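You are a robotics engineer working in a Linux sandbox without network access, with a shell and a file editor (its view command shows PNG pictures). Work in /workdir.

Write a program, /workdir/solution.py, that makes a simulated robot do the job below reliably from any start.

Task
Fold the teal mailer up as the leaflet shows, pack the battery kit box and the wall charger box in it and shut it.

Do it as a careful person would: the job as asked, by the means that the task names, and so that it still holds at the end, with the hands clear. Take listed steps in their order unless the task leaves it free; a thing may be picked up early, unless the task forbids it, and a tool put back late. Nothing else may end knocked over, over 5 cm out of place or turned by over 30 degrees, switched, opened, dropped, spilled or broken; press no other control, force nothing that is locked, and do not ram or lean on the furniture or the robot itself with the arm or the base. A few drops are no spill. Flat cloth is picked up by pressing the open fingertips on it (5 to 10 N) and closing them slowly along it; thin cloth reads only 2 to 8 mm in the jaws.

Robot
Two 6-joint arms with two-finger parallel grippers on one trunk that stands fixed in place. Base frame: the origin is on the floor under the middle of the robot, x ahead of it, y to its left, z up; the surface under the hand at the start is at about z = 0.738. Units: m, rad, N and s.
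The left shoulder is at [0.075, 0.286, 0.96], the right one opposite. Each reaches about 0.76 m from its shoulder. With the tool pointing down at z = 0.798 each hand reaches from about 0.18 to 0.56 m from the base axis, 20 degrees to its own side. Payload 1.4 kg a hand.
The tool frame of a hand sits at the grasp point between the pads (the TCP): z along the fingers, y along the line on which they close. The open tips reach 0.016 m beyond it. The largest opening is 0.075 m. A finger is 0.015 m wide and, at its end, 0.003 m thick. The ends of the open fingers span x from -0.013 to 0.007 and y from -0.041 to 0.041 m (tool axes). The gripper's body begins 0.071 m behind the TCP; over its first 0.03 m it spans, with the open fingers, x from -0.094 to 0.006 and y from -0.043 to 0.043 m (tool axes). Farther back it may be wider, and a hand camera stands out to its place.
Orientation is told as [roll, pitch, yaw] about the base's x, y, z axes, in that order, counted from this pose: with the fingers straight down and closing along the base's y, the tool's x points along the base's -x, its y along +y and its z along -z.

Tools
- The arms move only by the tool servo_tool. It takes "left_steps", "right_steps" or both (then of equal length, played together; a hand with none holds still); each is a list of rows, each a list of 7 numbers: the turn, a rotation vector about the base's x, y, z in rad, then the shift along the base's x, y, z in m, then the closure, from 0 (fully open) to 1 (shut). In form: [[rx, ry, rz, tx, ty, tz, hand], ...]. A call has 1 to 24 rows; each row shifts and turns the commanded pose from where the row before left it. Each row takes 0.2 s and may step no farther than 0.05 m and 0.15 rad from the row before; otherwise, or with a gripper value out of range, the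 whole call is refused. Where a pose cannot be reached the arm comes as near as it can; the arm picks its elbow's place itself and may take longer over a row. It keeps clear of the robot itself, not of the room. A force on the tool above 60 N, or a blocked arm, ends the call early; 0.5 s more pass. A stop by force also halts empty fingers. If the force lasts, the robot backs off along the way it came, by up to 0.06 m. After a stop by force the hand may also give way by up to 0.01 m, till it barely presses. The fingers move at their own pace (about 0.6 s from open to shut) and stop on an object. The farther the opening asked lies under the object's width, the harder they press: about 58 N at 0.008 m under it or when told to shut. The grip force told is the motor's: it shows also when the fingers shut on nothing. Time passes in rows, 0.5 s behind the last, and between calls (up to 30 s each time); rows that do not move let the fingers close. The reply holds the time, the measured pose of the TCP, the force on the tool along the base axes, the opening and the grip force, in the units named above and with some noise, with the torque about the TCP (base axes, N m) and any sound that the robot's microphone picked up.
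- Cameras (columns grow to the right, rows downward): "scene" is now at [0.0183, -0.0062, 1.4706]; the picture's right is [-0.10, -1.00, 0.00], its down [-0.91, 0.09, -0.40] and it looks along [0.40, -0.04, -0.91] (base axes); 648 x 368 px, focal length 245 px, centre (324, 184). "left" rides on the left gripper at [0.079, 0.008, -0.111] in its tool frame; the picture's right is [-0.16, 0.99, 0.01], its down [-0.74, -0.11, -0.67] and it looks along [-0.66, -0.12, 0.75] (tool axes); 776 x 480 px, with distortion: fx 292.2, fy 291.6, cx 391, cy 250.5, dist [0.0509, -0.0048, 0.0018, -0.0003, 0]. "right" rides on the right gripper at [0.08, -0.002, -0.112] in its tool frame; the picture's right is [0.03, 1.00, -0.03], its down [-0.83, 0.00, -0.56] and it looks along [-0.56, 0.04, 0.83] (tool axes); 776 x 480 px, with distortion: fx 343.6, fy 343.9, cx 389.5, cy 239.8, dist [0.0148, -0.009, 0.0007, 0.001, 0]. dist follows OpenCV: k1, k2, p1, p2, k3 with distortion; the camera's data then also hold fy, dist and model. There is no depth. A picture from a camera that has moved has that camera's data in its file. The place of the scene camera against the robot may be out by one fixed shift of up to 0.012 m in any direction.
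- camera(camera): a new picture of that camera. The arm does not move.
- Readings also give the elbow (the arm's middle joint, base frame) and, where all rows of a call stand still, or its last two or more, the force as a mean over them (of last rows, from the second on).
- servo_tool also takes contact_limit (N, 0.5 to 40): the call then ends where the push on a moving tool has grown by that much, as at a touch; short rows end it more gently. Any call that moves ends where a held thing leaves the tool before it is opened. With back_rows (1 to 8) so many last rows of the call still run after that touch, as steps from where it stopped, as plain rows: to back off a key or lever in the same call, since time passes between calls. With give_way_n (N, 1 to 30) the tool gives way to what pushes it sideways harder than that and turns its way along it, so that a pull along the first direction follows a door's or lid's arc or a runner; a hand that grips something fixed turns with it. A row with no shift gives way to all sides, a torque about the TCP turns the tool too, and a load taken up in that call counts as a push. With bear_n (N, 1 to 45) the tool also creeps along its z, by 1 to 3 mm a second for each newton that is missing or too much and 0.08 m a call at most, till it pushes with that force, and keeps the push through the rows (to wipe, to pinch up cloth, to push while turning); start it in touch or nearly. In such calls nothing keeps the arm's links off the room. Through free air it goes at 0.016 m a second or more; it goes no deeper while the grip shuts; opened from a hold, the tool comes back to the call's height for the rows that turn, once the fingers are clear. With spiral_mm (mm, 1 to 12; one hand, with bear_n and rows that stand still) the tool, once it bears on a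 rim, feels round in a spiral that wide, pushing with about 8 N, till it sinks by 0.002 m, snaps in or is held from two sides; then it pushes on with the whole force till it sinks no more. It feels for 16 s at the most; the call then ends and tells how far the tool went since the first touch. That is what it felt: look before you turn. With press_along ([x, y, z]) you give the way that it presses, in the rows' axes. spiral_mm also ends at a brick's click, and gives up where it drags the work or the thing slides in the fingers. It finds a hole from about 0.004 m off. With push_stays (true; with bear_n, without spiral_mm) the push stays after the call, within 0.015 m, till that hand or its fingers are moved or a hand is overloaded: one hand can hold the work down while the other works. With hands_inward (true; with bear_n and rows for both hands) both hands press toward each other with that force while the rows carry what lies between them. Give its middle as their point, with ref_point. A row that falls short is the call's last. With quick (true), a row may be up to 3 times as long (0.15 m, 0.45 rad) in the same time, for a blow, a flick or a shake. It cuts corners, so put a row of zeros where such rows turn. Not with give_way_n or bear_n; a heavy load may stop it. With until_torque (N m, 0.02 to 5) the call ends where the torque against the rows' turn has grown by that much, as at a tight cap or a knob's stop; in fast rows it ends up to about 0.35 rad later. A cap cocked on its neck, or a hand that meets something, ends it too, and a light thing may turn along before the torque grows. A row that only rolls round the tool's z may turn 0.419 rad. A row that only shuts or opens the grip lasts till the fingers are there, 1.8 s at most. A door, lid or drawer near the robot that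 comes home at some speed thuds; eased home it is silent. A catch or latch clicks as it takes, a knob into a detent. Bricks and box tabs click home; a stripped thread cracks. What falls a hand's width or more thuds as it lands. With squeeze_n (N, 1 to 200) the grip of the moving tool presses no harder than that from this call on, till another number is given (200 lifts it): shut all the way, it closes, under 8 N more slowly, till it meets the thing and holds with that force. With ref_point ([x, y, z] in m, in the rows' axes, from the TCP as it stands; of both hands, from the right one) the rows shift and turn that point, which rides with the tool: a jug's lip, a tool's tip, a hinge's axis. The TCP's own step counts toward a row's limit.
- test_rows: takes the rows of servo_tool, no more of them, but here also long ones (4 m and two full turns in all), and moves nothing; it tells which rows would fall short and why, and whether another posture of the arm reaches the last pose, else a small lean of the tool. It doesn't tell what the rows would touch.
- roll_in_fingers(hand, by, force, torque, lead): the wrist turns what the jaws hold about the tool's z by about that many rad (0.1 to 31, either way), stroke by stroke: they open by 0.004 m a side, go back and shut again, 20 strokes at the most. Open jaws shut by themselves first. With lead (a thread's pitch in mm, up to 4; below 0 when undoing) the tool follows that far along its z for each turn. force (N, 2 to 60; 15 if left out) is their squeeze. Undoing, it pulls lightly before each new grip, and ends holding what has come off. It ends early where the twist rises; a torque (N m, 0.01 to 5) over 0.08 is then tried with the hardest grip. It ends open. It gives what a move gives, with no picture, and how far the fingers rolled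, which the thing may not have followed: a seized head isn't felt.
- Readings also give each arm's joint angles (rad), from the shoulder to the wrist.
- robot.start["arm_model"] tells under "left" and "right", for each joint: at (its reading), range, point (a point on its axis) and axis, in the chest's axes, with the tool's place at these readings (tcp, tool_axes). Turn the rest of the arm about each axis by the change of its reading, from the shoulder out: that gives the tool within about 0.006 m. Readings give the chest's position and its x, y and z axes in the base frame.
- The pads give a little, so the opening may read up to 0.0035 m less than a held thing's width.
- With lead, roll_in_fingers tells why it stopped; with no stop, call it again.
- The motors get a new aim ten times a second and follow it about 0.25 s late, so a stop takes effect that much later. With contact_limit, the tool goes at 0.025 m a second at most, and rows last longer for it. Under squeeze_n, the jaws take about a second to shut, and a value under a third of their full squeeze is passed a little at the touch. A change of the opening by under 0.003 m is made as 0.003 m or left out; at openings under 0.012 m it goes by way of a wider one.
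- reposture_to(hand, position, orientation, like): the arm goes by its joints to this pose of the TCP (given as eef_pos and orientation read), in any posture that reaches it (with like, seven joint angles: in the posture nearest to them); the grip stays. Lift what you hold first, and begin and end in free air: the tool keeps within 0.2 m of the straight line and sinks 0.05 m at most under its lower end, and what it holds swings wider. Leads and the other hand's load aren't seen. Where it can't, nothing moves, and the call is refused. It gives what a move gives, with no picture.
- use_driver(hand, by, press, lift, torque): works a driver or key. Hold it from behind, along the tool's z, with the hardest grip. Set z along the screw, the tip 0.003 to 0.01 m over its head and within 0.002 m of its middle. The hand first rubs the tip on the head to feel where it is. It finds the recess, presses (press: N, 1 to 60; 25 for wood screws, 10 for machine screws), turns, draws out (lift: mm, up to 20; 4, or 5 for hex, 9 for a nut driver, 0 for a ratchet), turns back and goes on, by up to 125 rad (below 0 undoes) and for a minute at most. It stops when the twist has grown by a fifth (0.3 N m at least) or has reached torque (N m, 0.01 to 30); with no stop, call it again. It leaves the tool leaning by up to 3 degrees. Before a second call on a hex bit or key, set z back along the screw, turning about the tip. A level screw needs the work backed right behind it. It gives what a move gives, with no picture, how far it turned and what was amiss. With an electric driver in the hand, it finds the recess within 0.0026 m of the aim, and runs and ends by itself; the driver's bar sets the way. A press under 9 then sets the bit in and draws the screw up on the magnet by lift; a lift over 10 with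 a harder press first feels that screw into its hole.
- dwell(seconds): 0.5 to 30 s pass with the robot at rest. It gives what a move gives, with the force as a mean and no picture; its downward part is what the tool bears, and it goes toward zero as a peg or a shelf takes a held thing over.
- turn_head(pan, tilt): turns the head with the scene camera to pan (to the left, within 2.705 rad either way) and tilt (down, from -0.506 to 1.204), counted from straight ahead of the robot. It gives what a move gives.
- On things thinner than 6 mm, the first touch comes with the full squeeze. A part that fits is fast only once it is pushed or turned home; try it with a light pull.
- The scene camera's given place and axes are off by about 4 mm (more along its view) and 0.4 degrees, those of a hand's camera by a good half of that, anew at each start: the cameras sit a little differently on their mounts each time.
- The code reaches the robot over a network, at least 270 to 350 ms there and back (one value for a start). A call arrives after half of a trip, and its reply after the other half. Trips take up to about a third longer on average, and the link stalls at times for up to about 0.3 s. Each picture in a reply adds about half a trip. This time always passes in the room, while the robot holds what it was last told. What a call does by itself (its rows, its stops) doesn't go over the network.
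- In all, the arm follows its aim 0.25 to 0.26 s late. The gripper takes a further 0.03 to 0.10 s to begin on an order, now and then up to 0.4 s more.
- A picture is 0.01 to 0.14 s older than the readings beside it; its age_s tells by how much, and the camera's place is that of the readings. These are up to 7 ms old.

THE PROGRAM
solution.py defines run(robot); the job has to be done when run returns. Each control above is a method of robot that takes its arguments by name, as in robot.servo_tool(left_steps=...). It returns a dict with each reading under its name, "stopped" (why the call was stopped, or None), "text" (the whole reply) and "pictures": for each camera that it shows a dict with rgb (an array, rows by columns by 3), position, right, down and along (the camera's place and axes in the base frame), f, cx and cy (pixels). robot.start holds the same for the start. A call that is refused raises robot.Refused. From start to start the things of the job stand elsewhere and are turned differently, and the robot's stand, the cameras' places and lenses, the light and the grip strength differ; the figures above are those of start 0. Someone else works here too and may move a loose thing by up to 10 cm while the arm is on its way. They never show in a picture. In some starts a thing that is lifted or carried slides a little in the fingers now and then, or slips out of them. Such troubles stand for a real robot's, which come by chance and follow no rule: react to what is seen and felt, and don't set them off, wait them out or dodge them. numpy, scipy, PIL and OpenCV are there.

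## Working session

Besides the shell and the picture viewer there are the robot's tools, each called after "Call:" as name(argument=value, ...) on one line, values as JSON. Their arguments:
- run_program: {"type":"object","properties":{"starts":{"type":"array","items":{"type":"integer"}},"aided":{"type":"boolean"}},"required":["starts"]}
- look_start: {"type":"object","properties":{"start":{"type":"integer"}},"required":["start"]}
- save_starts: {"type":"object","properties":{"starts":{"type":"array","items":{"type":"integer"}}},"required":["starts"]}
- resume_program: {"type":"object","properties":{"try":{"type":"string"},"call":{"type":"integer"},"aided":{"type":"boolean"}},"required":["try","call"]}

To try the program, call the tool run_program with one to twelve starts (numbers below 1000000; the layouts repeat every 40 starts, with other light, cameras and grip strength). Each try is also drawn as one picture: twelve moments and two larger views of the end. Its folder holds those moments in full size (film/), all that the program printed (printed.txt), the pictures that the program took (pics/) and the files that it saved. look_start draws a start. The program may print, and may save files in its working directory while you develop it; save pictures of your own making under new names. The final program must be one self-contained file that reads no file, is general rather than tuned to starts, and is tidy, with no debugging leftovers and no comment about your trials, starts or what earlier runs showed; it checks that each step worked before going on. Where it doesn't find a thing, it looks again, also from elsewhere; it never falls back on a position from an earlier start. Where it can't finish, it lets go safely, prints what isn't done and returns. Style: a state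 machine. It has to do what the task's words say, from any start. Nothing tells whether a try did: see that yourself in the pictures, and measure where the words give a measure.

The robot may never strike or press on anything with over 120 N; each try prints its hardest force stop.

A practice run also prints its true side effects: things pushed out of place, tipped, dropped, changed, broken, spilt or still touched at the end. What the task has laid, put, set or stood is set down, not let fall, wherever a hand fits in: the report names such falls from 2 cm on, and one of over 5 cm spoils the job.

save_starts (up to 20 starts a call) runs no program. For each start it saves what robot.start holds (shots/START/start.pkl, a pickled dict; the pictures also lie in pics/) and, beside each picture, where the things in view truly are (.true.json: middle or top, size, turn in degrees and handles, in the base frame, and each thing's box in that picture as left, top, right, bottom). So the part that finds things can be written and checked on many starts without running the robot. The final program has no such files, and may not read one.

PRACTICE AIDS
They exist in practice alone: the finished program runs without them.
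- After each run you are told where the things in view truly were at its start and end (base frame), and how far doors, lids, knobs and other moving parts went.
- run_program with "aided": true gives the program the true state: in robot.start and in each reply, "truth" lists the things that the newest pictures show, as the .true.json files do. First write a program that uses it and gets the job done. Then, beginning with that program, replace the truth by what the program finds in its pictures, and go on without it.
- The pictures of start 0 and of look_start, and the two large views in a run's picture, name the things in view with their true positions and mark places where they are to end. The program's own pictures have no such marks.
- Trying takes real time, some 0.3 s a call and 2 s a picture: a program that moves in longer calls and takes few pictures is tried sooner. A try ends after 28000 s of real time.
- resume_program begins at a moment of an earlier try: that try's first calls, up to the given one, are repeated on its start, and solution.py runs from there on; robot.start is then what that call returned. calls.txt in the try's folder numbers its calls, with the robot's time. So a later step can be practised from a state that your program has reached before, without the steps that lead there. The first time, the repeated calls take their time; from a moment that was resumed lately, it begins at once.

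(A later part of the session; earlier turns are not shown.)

View /workdir/runs/093_start9/film.png

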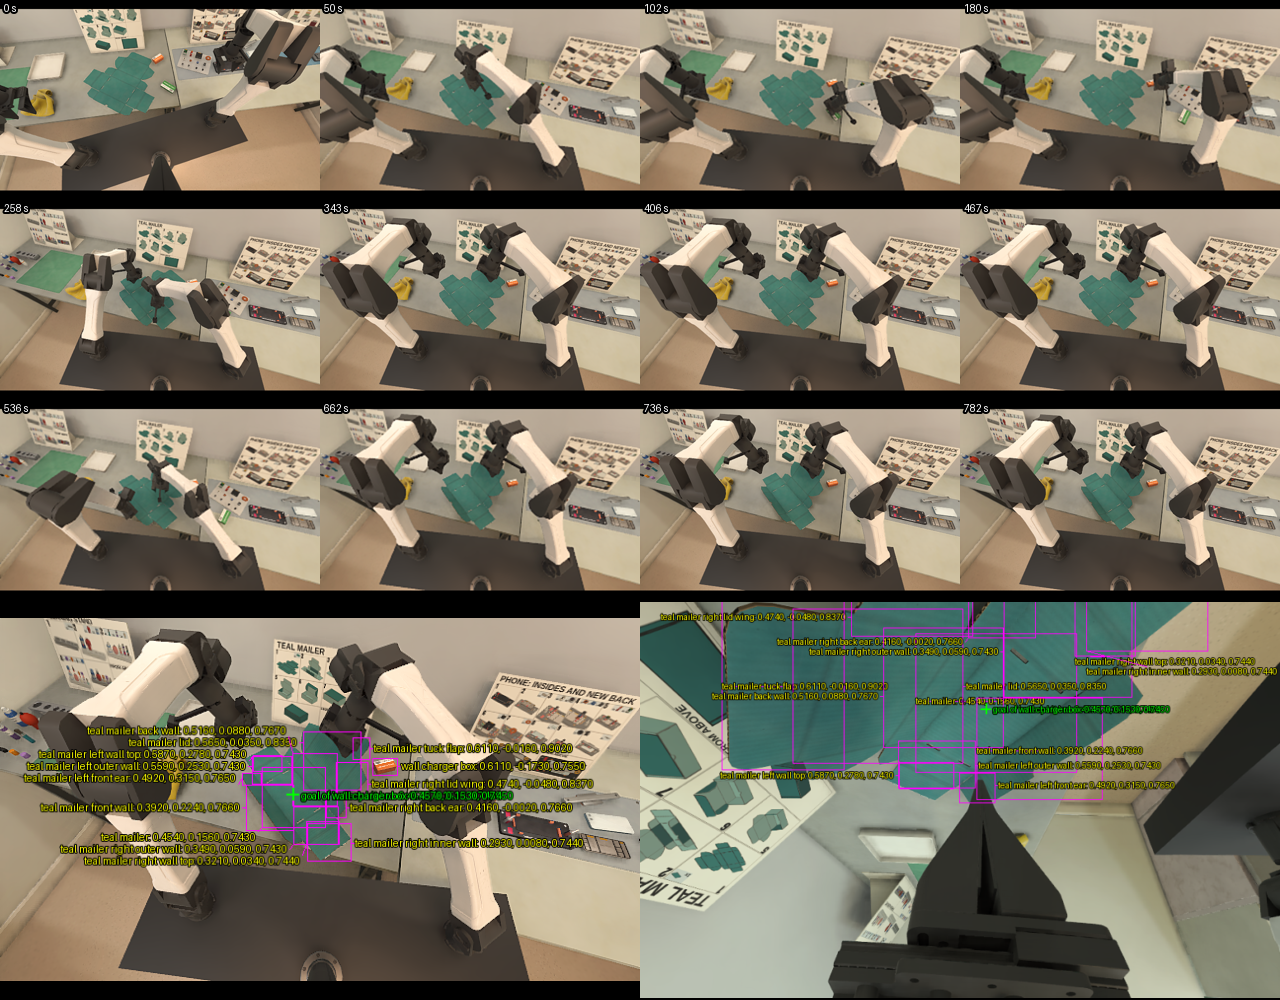

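```bash
cd /workdir && wc -l src/*.py && cat src/h_folds.py
```

```text
    95 src/a_math.py
   272 src/b_arm.py
    76 src/c_vision.py
   156 src/d_blank.py
   241 src/e_rig.py
   150 src/f_track.py
    72 src/f_ucarton.py
    60 src/f_vtable.py
   180 src/g_plan.py
   464 src/h_folds.py
   121 src/i_room.py
   580 src/m_job.py
   107 src/z_dev.py
  2574 total


# ---------------------------------------------------------------- motions of one hand
# Each is told for the right hand, in the mailer's axes, in mm, degrees and N, and is mirrored for the left.

SPRING_BACK = (10, 55, 95, 138, 180), (0, 20, 46, 75, 105)
SPRUNG_SIDE = 50, 40, 67
MISSED_TUCK = {"lid": 76, "flap": 42}


def kept(angle):
    """The angle that a fresh crease springs back to."""
    return np.interp(angle, *SPRING_BACK)


def bend_for(angle):
    return np.interp(angle, *SPRING_BACK[::-1])


def tips_at(m, hand, point, heading, tilt, roll, offset=0.0):
    mirror = -SIDE[hand]
    return pose(point, m.level @ attitude(mirror * heading, tilt, mirror * roll)) @ pose([0, mirror * offset * MM, 0])


def against(m, panel, face, tips, opening=0.0, also=(), finger=0):
    """The pose shifted along a panel's normal until the fingers just touch its inner (1) or outer (-1) face."""
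    balls = fingers(opening)
    balls = carry(tips, balls[balls[:, 1] * finger >= 0])
    beyond, height = (a[[NAMES.index(name) for name in (panel, *also)]] for a in m.locate(balls[:, :3]))
    depth = (balls[:, 3] + HALF_CARD - face * height - 3 * beyond).max()
    return pose(m.vector(panel, 0, 0, face * depth)) @ tips


def astride(m, hand, first, second, tilt, **changes):
    """A stop with each fingertip on the outside of a panel; first and second give the panel and the spot on it."""
    a, b = (m.point(panel, x, SIDE[hand] * y, -1.5) for panel, x, y in (first, second))
    x, y, z = m.level.T @ (a - b) * [1, -SIDE[hand], 1] / MM
    opening = np.sqrt(x * x + y * y + z * z)
    tips = tips_at(m, hand, (a + b) / 2, np.arctan2(-x, y) / DEG, tilt, np.arcsin(z / opening) / DEG)
    for panel, finger in ((first[0], -SIDE[hand]), (second[0], SIDE[hand])) * 2:
        tips = against(m, panel, -1, tips, opening, finger=finger)
    return replace(Stop(tips, opening, mailer=m, touch=(first[0], second[0]), speed=0.05), **changes)


def look_at(m, target, distance, heading, pick, hand):
    """Point the hand's camera at a point, so that it shows beyond the fingertips. The heading is the robot's."""
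    turn = attitude(-SIDE[hand] * pick(heading, 30), pick(20, 15))
    eye = target - pick(distance, 80) * MM * (turn @ rotv(-pick(20, 5) * DEG * EY) @ EZ)
    return [Stop(pose(eye, turn) @ pose([-0.08, 0, 0.127]), mailer=m)]


def watch(m, pick, hand):
    return look_at(m, m.point("base", 30, 0, 40), 400, 80, pick, hand)


SURVEY = ((0.39, 0.06, 0.19, 40, 0), (0.32, 0.21, 0.10, 55, 15), (0.51, 0.21, 0.11, 100, -10), (0.49, 0.06, 0.13, 10, 20),
          (0.41, -0.04, 0.10, 95, -20), (0.32, -0.01, 0.10, 45, 0), (0.38, 0.10, 0.09, -20, 0), (0.38, 0.35, 0.15, 80, 0))


def survey(m, x, y, z, heading, roll, pick, hand):
    """One of the poses, spread over the working space, from which the hand's camera sees much of the flat blank."""
    point = x, np.clip(m.place[1, 3], -0.15, 0.15) + SIDE[hand] * pick(y, 0.04), m.place[2, 3] + z
    return [Stop(pose(point, attitude(-SIDE[hand] * pick(heading, 20), pick(8, 35), -SIDE[hand] * pick(roll, 15))), mailer=m)]


def hold_down(m, hand, panel, x, y, turn, opening=0.0, force=18.0):
    """Press a panel onto the table; a base that is tipped up is led down."""
    def stop(now):
        tips = tips_at(m, hand, now.point(panel, x, SIDE[hand] * y), *turn)
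        return Stop(against(now, panel, 1, tips, opening), opening, mailer=now, touch=(panel, "table"), speed=0.05)

    tilts = [m.tilt] if panel == "back" else np.linspace(0, m.tilt, int(1.8 + m.tilt / 15))[::-1]
    down = [stop(m.lying(tilt)) for tilt in tilts]
    return [down[0].shifted(0.035 * EZ), *down, replace(down[-1], force=-force * EZ)]


def hold_back(m, pick, hand):
    return hold_down(m.tipped(0), hand, "back", pick(95, 8), pick(45, 40), (pick(45, 50), pick(15, 25), 0), 60, 22)


def hold_back_far(m, pick, hand, swing):
    swung = m.tipped(swing + 10).bent({"front": 8})
    return hold_down(swung, hand, "back", pick(106, 8), pick(75, 25), (pick(90, 40), pick(-15, 35), pick(5, 25)), force=28)


def hold_base(m, pick, hand):
    return hold_down(m, hand, "base", pick(5, 20), pick(0, 60), (pick(60, 60), pick(25, 20), pick(-20, 25)))


def flatten_base(m, pick, hand, swing):
    return hold_down(m.tipped(kept(swing)), hand, "base", pick(10, 20), pick(30, 40), (pick(90, 60), pick(35, 13), pick(0, 20)))


def hold_base_rear(m, pick, hand):
    return hold_down(m, hand, "base", pick(32, 15), pick(78, 20), (pick(75, 50), pick(36, 12), pick(-10, 20)))


def hold_inside(m, pick, hand):
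    return hold_down(m, hand, "base", pick(-12, 25), pick(35, 30), (pick(45, 60), pick(26, 20), pick(12, 30)))


def hold_side(m, pick, hand):
    return hold_down(m, hand, hand + " inner", pick(0, 15), pick(200, 10), (pick(85, 30), pick(35, 12), 0), WIDE, 28)


def hold_outer(m, pick, hand):
    return hold_down(m, hand, hand + " outer", pick(0, 45), pick(135, 22), (pick(40, 120), pick(15, 35), pick(0, 35)))


def drag(hold, way, pick, hand):
    """Together with the other hand: slide the mailer through a list of its poses."""
    *down, held = hold(way[0], pick, hand)
    held.force = -8 * EZ
    moves = [now.place @ inv(way[0].place) for now in way]
    spots = [apply(move, held.pose[:3, 3]) for move in moves]
    pulls = [held.force - 0.45 * held.force[2] * unit(b - a) for a, b in zip(spots, spots[1:])]
    return [*down[:2], down[-1], held,
            *(replace(held, pose=move @ held.pose, mailer=now, force=pull) for move, now, pull in zip(moves[1:], way[1:], pulls)),
            *(replace(stop, pose=moves[-1] @ stop.pose, mailer=way[-1]) for stop in (held, down[-1], *down[1::-1]))]


def lift_edge(bend, panel, edge, hinge, turn, offset, goal, pick, hand, leeway=25):
    """Press one pad against the edge of a lying panel and lift it by friction, so that its crease keeps an angle."""
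    m = bend(0)
    heading, tilt, roll = turn[0], pick(turn[1], 20), turn[2]
    along = pick(0, leeway) * PANELS[panel].axis[:2]
    axle = m.point("base", *(hinge + along), -1)
    out = unit(m.point(panel, *(edge + along), -1) - axle)
    radius = np.linalg.norm(np.subtract(edge, hinge))

    def stop(angle, beyond, opening=30.0, inward=0.0, upward=0.0, stays=None):
        ray, lift = (np.cos(a * DEG) * out + np.sin(a * DEG) * EZ for a in (angle, angle + 90))
        tips = tips_at(m, hand, axle + (radius + beyond) * MM * ray, heading, tilt, roll, offset * 15)
        return Stop(tips, opening, upward * lift - inward * ray, bend(stays or angle), (panel, "table"), speed=0.05)

    rest = kept(goal - 10)
    return [stop(0, -2, 46).shifted(0.03 * EZ), stop(0, -2, 46).shifted(0.006 * EZ, exact=True), stop(0, -2, 46, 0, -1),
            stop(0, -2, 30, 0, -1), replace(stop(0, -3, 30, 10, -4), pause=2),
            replace(stop(200 / radius, -3, 30, 11, 2), speed=0.01), replace(stop(600 / radius, -3, 30, 11, 2), speed=0.02),
            *(stop(angle, -3, 30, 11, 3) for angle in np.linspace(1100 / radius, goal, 4)),
            stop((goal + rest) / 2, -2, 30, 5), stop(rest, -1, 30, 2), stop(rest, 20)]


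def tip_base(m, pick, hand):
    """Lift the front edge, so that the base turns about the back wall's crease and stays off the table."""
    y = SIDE[hand] * 45
    return lift_edge(m.tipped, "front", (-135.5, y), (66.4, y), (90, 10, -10), -1, 32,
                     pick, hand)


def raise_front(m, pick, hand, swing):
    """With one finger under the front edge, swing the base up; once it is pressed flat again, bring the wall up."""
    y, tilt, steep, roll = SIDE[hand] * pick(60, 35), pick(22, 25), pick(-36, 16), pick(-38, 10)
    flat = m.lying().bent({"back": kept(swing)})

    def stop(now, x, force, lean, sunk=0.0, opening=WIDE, **changes):
        point = now.point("front", x, y, -1.5)
        point[2] = max(point[2] - sunk, flat.place[2, 3] + 0.003)
        tips = tips_at(m, hand, point, 90, tilt, lean, -opening / 2)
        return replace(Stop(tips, opening, now.vector("front", 0, 0, force), now, ("front", "table"), speed=0.06), **changes)

    def tipped(angle, x, force=0.0, **changes):
        high = angle > 45
        return stop(m.tipped(angle).bent({"front": m.angles["front"] + 8 * high}), x, force, np.interp(angle, [12, 30], [steep, roll]),
                    0.012 * (not high), 40 if high else WIDE, held=False, **changes)

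    def raised(angle, x, force=0.0, **changes):
        return stop(flat.bent({"front": angle}), x, force, np.interp(angle, [30, 80], [roll, -20]), **changes)

    start, sprung = m.angles["back"], flat.bent({"front": 50})
    return [tipped(start, -147).shifted(0.035 * EZ), tipped(start, -145, exact=True), tipped(start, -130),
            tipped(max(start, 12), -122, 2), tipped(max(start, 30), -118, 3), tipped(50, -116, 3), tipped(25 + swing / 2, -115, 3),
            tipped(swing, -114, 3), tipped(25 + swing / 2, -114), tipped(50, -114), tipped(34, -116), tipped(16, -114),
            raised(35, -120, 5), raised(60, -120, 5), raised(90, -118, 4),
            raised(60, -120), raised(38, -124, mailer=sprung), raised(36, -154, mailer=sprung)]


def push_over(m, crease, panel, knots, goal, moment, hand, leave, flex={}, rest=None):
    """Lead a panel round a crease to the goal with shut fingers, and let it spring back.

    Each knot gives an angle, the spot on the panel and the hand's turn there. The hand comes and goes by the
    shift leave, in the panel's axes. Other creases flex meanwhile by the angles given."""
    start = m.angles[crease]
    rest = rest or max(start, kept(goal))
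    angles, *columns = np.array(knots, float).T

    def stop(angle, load=0.0):
        now = m.bent({crease: angle} | {name: m.angles[name] + by(angle) * load for name, by in flex.items()})
        x, y, *turn = (np.interp(angle, angles, column) for column in columns)
        y *= SIDE[hand]
        tips = against(now, panel, -1, tips_at(m, hand, now.point(panel, x, y), *turn),
                       also=[name for name in flex if PANELS[name].parent == panel])
        lever = (np.r_[x, y, 0] * MM - PANELS[crease].crease) @ PANELS[crease].out
        return Stop(tips, 0, now.vector(panel, 0, 0, load * moment / lever), now, (panel, *flex))

    def off(at):
        near = at.shifted(at.mailer.vector(panel, 0, 0, -0.008))
        return [near, near.shifted(at.mailer.vector(panel, leave[0], SIDE[hand] * leave[1], 0) * MM, touch=())]

    there = [stop(angle, np.interp(angle, [start, bend_for(start) + 1, bend_for(start) + 12], [0, 0.4, 1]))
             for angle in (*np.linspace(start, goal - 8, 6), goal)]
    there[-1].exact = True
    back = [stop(angle) for angle in np.linspace(goal, rest - 8, 4)[1:]]
    away = off(back[-1])
    away[-1].mailer = m.bent({crease: rest})
    return off(there[0])[::-1] + there + back + away


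def crease_front(m, pick, hand, goal=155):
    y, heading, tilt = pick(-35, 12), pick(90, 30), pick(20, 20)
    knots = (45, -120, y, heading, tilt, pick(-23, 20)), (150, -114, y, heading, tilt, pick(-20, 15))
    return push_over(m, "front", "front", knots, goal, 0.28, hand, (-35, 0))


def stand_front(m, pick, hand):
    spot = -118, pick(-20, 30), pick(90, 30), pick(20, 20), pick(-22, 20)
    return push_over(m, "front", "front", [(0, *spot)], 95, 0.08, hand, (-35, 0), rest=87)


def raise_back(m, pick, hand):
    knots = ((20, pick(203, 20), pick(134, 5), pick(3, 30), pick(22, 25), pick(62, 12)),
             (80, pick(182, 10), pick(116, 12), pick(10, 30), pick(8, 25), pick(68, 15)))
    return push_over(m, "back", hand + " wing", knots, 100, 0.35, hand, (0, 60),
                     {"lid": lambda a: 6, hand + " wing": lambda a: 6})


def crease_back(m, pick, hand, goal=160):
    knots = ((44, pick(190, 20), pick(122, 10), pick(10, 30), pick(12, 25), pick(65, 12)),
             (95, pick(152, 6), pick(88, 6), pick(22, 30), pick(0, 25), pick(60, 20)),
             (150, pick(148, 6), pick(86, 6), pick(15, 40), pick(0, 25), pick(35, 25)))
    return push_over(m, "back", "lid", knots, goal, 0.34, hand, (0, 80),
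                     {"lid": lambda a: 3, hand + " wing": lambda a: 0, hand + " back ear": lambda a: 0})


def stand_back(m, pick, hand):
    spot = pick(195, 25), pick(125, 12), pick(12, 30), pick(10, 25), pick(62, 20)
    return push_over(m, "back", hand + " wing", [(0, *spot)], 93, 0.1, hand, (0, 60),
                     {"lid": lambda a: 2, hand + " wing": lambda a: 2}, 87)


def twist_front_ear(m, pick, hand, goal=158):
    """Take the ear from above and turn it in; the hand keeps the limp wall in place."""
    ear, tilt, first = hand + " front ear", pick(0, 15), max(m.angles[hand + " front ear"], pick(15, 15))

    def stop(angle, opening, wall=84.0, facing=None, **changes):
        now = m.bent({ear: angle, "front": wall})
        turn = rotv((wall - 90) * DEG * EY) @ attitude(SIDE[hand] * (90 - (facing or angle)), tilt)
        tips = pose(now.point(ear, -111, SIDE[hand] * 146), m.level @ turn)
        return Stop(tips, opening, mailer=now, touch=(ear, "front"), **changes)

    around, sprung = stop(m.angles[ear], 40, m.angles["front"], first), stop(92, 36)
    return [around.shifted(0.035 * EZ, exact=True), around, replace(around, opening=0, pause=2),
            *(stop(angle, 0) for angle in np.linspace(first, goal, 7)[:-1]), stop(goal, 0, pause=4),
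            stop(125, 0), stop(92, 0), sprung, sprung.shifted(0.035 * EZ, mailer=m.bent({ear: kept(goal)}))]


def crease_back_ear(m, pick, hand, goal=155):
    knots = ((0, pick(83, 3), 148, pick(3, 50), pick(5, 30), pick(50, 25)),
             (75, pick(83, 3), 145, pick(10, 60), pick(35, 25), pick(28, 35)),
             (150, pick(83, 3), 145, pick(48, 60), pick(35, 25), pick(-15, 35)))
    return push_over(m, hand + " back ear", hand + " back ear", knots, goal, 0.04, hand, (pick(20, 30), 28),
                     {"back": lambda a: np.interp(a, [30, 150], [6, -14])})


def lift_side(m, pick, hand):
    outer, top, inner = side_parts(hand)[:3]
    return lift_edge(lambda a: m.bent({outer: 0, top: 0.4 * a, inner: 0.6 * a}), inner, (0, SIDE[hand] * 250),
                     (0, SIDE[hand] * 181), (0, 15, 10), 1, 54, pick, hand, 8)


def pull_side(m, pick, hand):
    """Take an inner wall that stands up by itself and draw the outer wall off the table with it."""
    outer, top, inner = side_parts(hand)[:3]
    up, crest, over = (m.angles[name] for name in (outer, top, inner))
    return twist(m, hand, inner, (pick(0, 25), 232), m.bent({outer: 0, top: 0, inner: 90}), (0, pick(20, 25), 0),
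                 [{outer: angle, top: share * crest, inner: share * over}
                  for angle, share in ((up, 1), (45, 0.5), (65, 0.25), (86, 0), (65, 0.2), (45, 0.4))])


def side_parts(side):
    return [f"{side} {name}" for name in ("outer", "top", "inner", "front ear", "back ear")]


def latch(m, hand, x, tilt):
    """Squeeze the doubled wall shut; then one fingertip keeps its foot in place while the palm presses the tabs home."""
    def stop(z, opening, force=0.0, roll=0.0, **changes):
        tips = tips_at(m, hand, m.point("base", x, SIDE[hand] * (105 - 0.5 * roll), z), 0, tilt, roll)
        return Stop(tips, opening, force * m.vector("base", 0.15, 0, -1), m, (*side_parts(hand), "base", "table", "front"),
                    side_parts(hand), speed=0.05, at=(0.008, 0, -0.087), **changes)

    return [stop(12, 20, 3), stop(12, 0, 3, pause=3, then="ratchet"), stop(13, 12.5, pause=2), stop(7, 12.5, 3, -5),
            stop(6, 12.5, 40, -5, pause=4, then="press_home"), stop(13, 16), stop(14, 44), stop(95, 44)]


def fold_side(m, pick, hand):
    """Stand the side up with shut fingers; then one finger rolls the inner wall over while the other backs the outer."""
    outer, top, inner = side_parts(hand)[:3]
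    side, x, first, last, lean = SIDE[hand], pick(12, 8), pick(18, 25), pick(34, 2), pick(55, 8)
    touch = (outer, top, inner, hand + " front ear", hand + " back ear", "table")

    def shape(up, over):
        return m.bent({outer: up, top: (crest := np.interp(over, [0, 45, 90, 145, 180], [0, 20, 55, 78, 85])), inner: over - crest})

    def pushed(up, over, y, force, opening=0.0, roll=lean, **changes):
        now = shape(up, over)
        tips = tips_at(m, hand, now.point(inner, x, side * y), 0, np.interp(up, [0, 90], [first, last]), roll, -opening / 2)
        tips = against(now, inner, -1, tips, opening)
        tips[2, 3] = max(tips[2, 3], m.place[2, 3] + 0.002)
        return Stop(tips, opening, now.vector(inner, 0, 0, force), now, touch, speed=0.06, **changes)

    def pinched(over, back, front, up=90, **changes):
        now = shape(up, over)
        a, b = now.point(outer, x, side * back, np.interp(over, [115, 145], [-4.5, -1.5])), now.point(inner, x, side * front, -1.5)
        tips = tips_at(m, hand, (a + b) / 2, 0, last, np.arcsin(unit(b - a)[2]) / DEG)
        return Stop(tips, np.linalg.norm(b - a) / MM, -3 * EZ, now, touch, speed=0.05, **changes)

    up, over = m.angles[outer], m.angles[top] + m.angles[inner]
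    if over > 60:
        around = pinched(over, 140, 225, up)
        around.force, around.opening = (0, 0, 0), min(around.opening + 10, WIDE)
        begin = [around.shifted(-back * around.pose[:3, 2], exact=back == 0.015) for back in (0.05, 0.015, 0)]
        begin.append(pinched(max(over - 10, 95), 138, 227, (up + 86) / 2))
    else:
        under, bent = pushed(up, over, 238, 0, exact=True), max(over, 30)
        under.pose[2, 3] = max(m.place[2, 3] + 0.0015, under.pose[2, 3] - 0.01)
        before = under.shifted(m.vector("base", 0, side * 0.026, 0))
        begin = [before.shifted(0.03 * EZ, exact=False), before, under, pushed(up + 6, bent, 233, 0.5),
                 *(pushed(angle, bent, 227, 1.5) for angle in (18, 40, 62) if angle > up + 8), pushed(80, bent, 227, 1.5, 0, 50),
                 pushed(85, bent + 5, 227, 1.5, 70, 50, pause=2, then="steady"), pushed(88, (bent + 80) / 2, 227, 1.5, 70, 47),
                 pushed(89, 80, 227, 2, 70, 42)]
    return [*begin, pinched(105, 135, 230, 86), pinched(125, 131, 235, 86), pinched(140, 127, 240, 88),
            pinched(150, 123, 244, pause=1), *latch(shape(90, 180), hand, x, last)]


def hold_wall(m, pick, hand):
    """Pinch the finished side wall and press it onto the table."""
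    tips = tips_at(m, hand, m.point("base", pick(-30, 18), SIDE[hand] * 105, pick(42, 10)), 0, pick(25, 25), 0)
    around = Stop(tips, 32, mailer=m, touch=side_parts(hand))
    shut = replace(around, opening=4, clasp=around.touch)
    return [around.shifted(0.05 * EZ), around, shut, replace(shut, force=-12 * EZ)]


def twist(m, hand, panel, spot, upright, turn, states):
    """Pinch a panel at a spot, lead it through the states and let go. The turn is the hand's in the upright state."""
    spot = spot[0], SIDE[hand] * spot[1]
    hold = inv(upright.frames[panel]) @ tips_at(m, hand, upright.point(panel, *spot), *turn)
    shut = [Stop(now.frames[panel] @ hold, 0, mailer=now, touch=(panel,)) for now in map(m.bent, states)]
    around = shut[0].shifted(m.point(panel, *spot) - shut[0].pose[:3, 3], opening=40, mailer=m)
    end = replace(shut[-1], opening=36)
    farthest = max(shut, key=lambda stop: stop.mailer.angles[panel])
    farthest.pause = 4
    return [around.shifted(-0.035 * around.pose[:3, 2], exact=True), around, replace(around, opening=0, pause=2), *shut,
            end, end.shifted(-0.035 * end.pose[:3, 2])]


def twist_wing(m, pick, hand):
    wing, lid = hand + " wing", pick(3, 8)
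    return twist(m, hand, wing, (pick(222, 10), 138), m.bent({wing: 0, "lid": 90 - m.angles["back"]}),
                 (90, pick(50, 20), 0), [{wing: angle, "lid": lid} for angle in (pick(20, 12), 45, 70, 90, 108, 80, 55)])


def twist_flap(m, pick, hand, goal=138):
    """Turn the flap as far as the wrist goes; from there the upper fingertip alone pushes it on."""
    lean, y = pick(-8, 12), pick(42, 35)
    states = (3, pick(22, 10)), (0, 45), (lean / 2, 65), (lean, 85), (lean, 100)
    *turned, last = twist(m, hand, "flap", (309, y), m.bent({"flap": 0, "lid": 90 - m.angles["back"]}),
                          (90, pick(25, 35), 0), [{"lid": lid, "flap": flap} for lid, flap in states])[:-2]

    def pushed(angle, force, opening=40, lid=lean, **changes):
        now = m.bent({"lid": lid, "flap": angle})
        tips = pose(now.point("flap", 309, SIDE[hand] * y, -1.5), last.pose[:3, :3]) @ pose([0, SIDE[hand] * -opening / 2 * MM, 0])
        return Stop(against(now, "flap", -1, tips, opening, finger=SIDE[hand]), opening, now.vector("flap", 0.3 * force, 0, force),
                    now, ("flap",), speed=0.05, **changes)

    sprung = pushed(kept(goal), 0, lid=2)
    return [*turned, replace(last, pause=0), pushed(102, 4, 16), pushed(108, 4), pushed(goal - 14, 4.5), pushed(goal, 5, exact=True),
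            pushed(105, 1, lid=lean / 2), sprung, sprung.shifted(-0.045 * last.pose[:3, 2])]


def lead_wings(m, pick, hand):
    """Together with the other hand: press the wings in and bring the lid down till they are between the side walls."""
    wing, inboard, tilts = hand + " wing", pick(62, 12), (pick(15, 30), pick(35, 30))

    def stop(lid, angle, inward=3.0, down=3.0, **changes):
        now = m.bent({"lid": lid, "left wing": angle, "right wing": angle})
        return astride(now, hand, ("lid", 254, inboard), (wing, 233, 130), np.interp(lid, [0, 60], tilts),
                       force=now.vector(wing, 0, 0, inward) - down * EZ, touch=(wing, "flap", "lid"), **changes)

    lid, away = m.angles["lid"], m.vector("base", 0, SIDE[hand], 1)
    first, last = stop(lid, m.angles[wing], 0, 0), stop(65, 89, 0, 0)
    return [first.shifted(0.025 * away), first.shifted(0.008 * away, exact=True), first, stop(lid + 3, 80, 1.5),
            stop(lid + 8, 102), stop(22, 102), stop(36, 102), stop(50, 100), stop(65, 98), last,
            last.shifted(0.03 * away)]


def hold_rim(m, pick, hand):
    """Press on the top of the side wall, next to the wing."""
    tips = tips_at(m, hand, m.point("base", pick(15, 15), SIDE[hand] * 102.5, 72), pick(0, 30), pick(20, 25), pick(38, 12))
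    down = Stop(tips, mailer=m, touch=(*side_parts(hand), hand + " wing", "lid"), speed=0.05)
    return [down.shifted(m.vector("base", 0, SIDE[hand] * 0.025, 0.025)),
            down.shifted(m.vector("base", 0, SIDE[hand] * 0.002, 0.008), exact=True), down, replace(down, force=-16 * EZ)]


def tuck_flap(m, pick, hand):
    """One finger bends the flap in while the other brings the lid down and presses it shut."""
    y, tilt, shut = pick(10, 35), pick(25, 25), 180 - m.angles["back"]

    def stop(above, flap, inward=0.0, down=0.0, **changes):
        return astride(m.bent({"lid": shut - above, "flap": flap}), hand, ("flap", 308, y), ("lid", 238, y), tilt,
                       force=m.vector("base", inward, 0, -down), **changes)

    def pressed(above, force=0.0, **changes):
        now = m.bent({"lid": shut - above, "flap": 95})
        tips = tips_at(m, hand, now.point("lid", 238, SIDE[hand] * y, -1.5), 90, tilt, -8 - above, 27)
        return Stop(against(now, "lid", -1, tips, 54, finger=SIDE[hand]), 54, -force * EZ, now, ("lid", "flap", "front"),
                    speed=0.05, **changes)

    # Only friction holds the lid down, and it may spring up meanwhile.
    above, flap = min(shut - m.angles["lid"], 43), m.angles["flap"]
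    sprung, last = stop(60, flap), pressed(0)
    return [sprung.shifted(0.025 * EZ), sprung, stop(above + 3, flap, then="steady"), stop(above, flap + 3, 0, 1),
            stop(41, 100, 2, 2), stop(39, 119, 4, 3, then="steady"), stop(31, 119, 4, 3.5, then="steady"),
            stop(22, 117, 4, 3.5), pressed(14, 3), pressed(7, 5),
            pressed(0, 10, pause=3), last, last.shifted(0.04 * EZ)]


def lift_lid(m, pick, hand, goal=38):
    """Raise the lid again with one finger under the edge of its flap."""
    y, tilt, roll = SIDE[hand] * pick(25, 35), pick(22, 25), pick(-45, 10)

    def stop(lid, under, force=0.0, **changes):
        now = m.bent({"lid": lid})
        tips = tips_at(m, hand, now.point("flap", 327, y, 1.5), 90, tilt, roll, -WIDE / 2) @ pose(under * MM * EZ)
        return Stop(tips, WIDE, force * EZ, now, ("flap",), speed=0.05, **changes)

    lid, below = m.angles["lid"], m.vector("base", -0.008, 0, -0.008)
    return [stop(lid, -30).shifted(below), stop(lid, -8, exact=True).shifted(below), stop(lid, 18).shifted(below),
            *(stop(angle, 18, 1.5) for angle in np.linspace(lid, goal, 4)), stop(goal, -25)]


def shift_carton(m, goal, height, carton, pick, hand):
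    """Go down beside a carton, and later down to its goal from the height given. The hand heads along their x."""
    tilt = pick(15, 40)
    low = max(0.005 + 0.005 * np.sin(abs(tilt) * DEG), carton.size[2] - 0.017)
    hold = pose([0.006 * np.tan(tilt * DEG) - 0.003, 0, low], attitude(0, tilt))
    around = Stop(carton.place @ hold, WIDE, mailer=m, touch=(carton.name, "table"), speed=0.06)
    there = replace(around, pose=goal @ hold, opening=carton.size[1] / MM + 8, touch=(*CARTONS, *NAMES, "table"))
    return [around.shifted(0.05 * EZ), around.shifted(0.032 * EZ, exact=True), replace(around, exact=True),
            there.shifted(height * EZ), there]


def slide_carton(m, goal, carton, pick, hand):
    """Press both fingertips on a box that lies too far off for a grip, and slide it."""
    away = carton.place[:2, 3] - SHOULDER[hand]
    turn = gap(carton.place, goal)[1][2]
    heading = pick((np.arctan2(away[1], away[0]) - 0.2 * turn - carton.heading) / DEG, 40)
    hold = pose([0, 0, carton.size[2] + 0.002], attitude(heading, pick(30, 35)))

    def stop(u, force=(0, 0, 0)):
        return Stop(blend(carton.place, goal, u) @ hold, 34, force, m, (carton.name, "table"), speed=0.05)

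    pull = 1.5 * unit(goal[:3, 3] - carton.place[:3, 3]) - 6 * EZ
    return [stop(0).shifted(0.04 * EZ), stop(0).shifted(0.01 * EZ, exact=True), stop(0), stop(0, -6 * EZ),
            *(stop(u, pull) for u in (0.15, 0.5, 1)), stop(1), stop(1).shifted(0.04 * EZ)]
```

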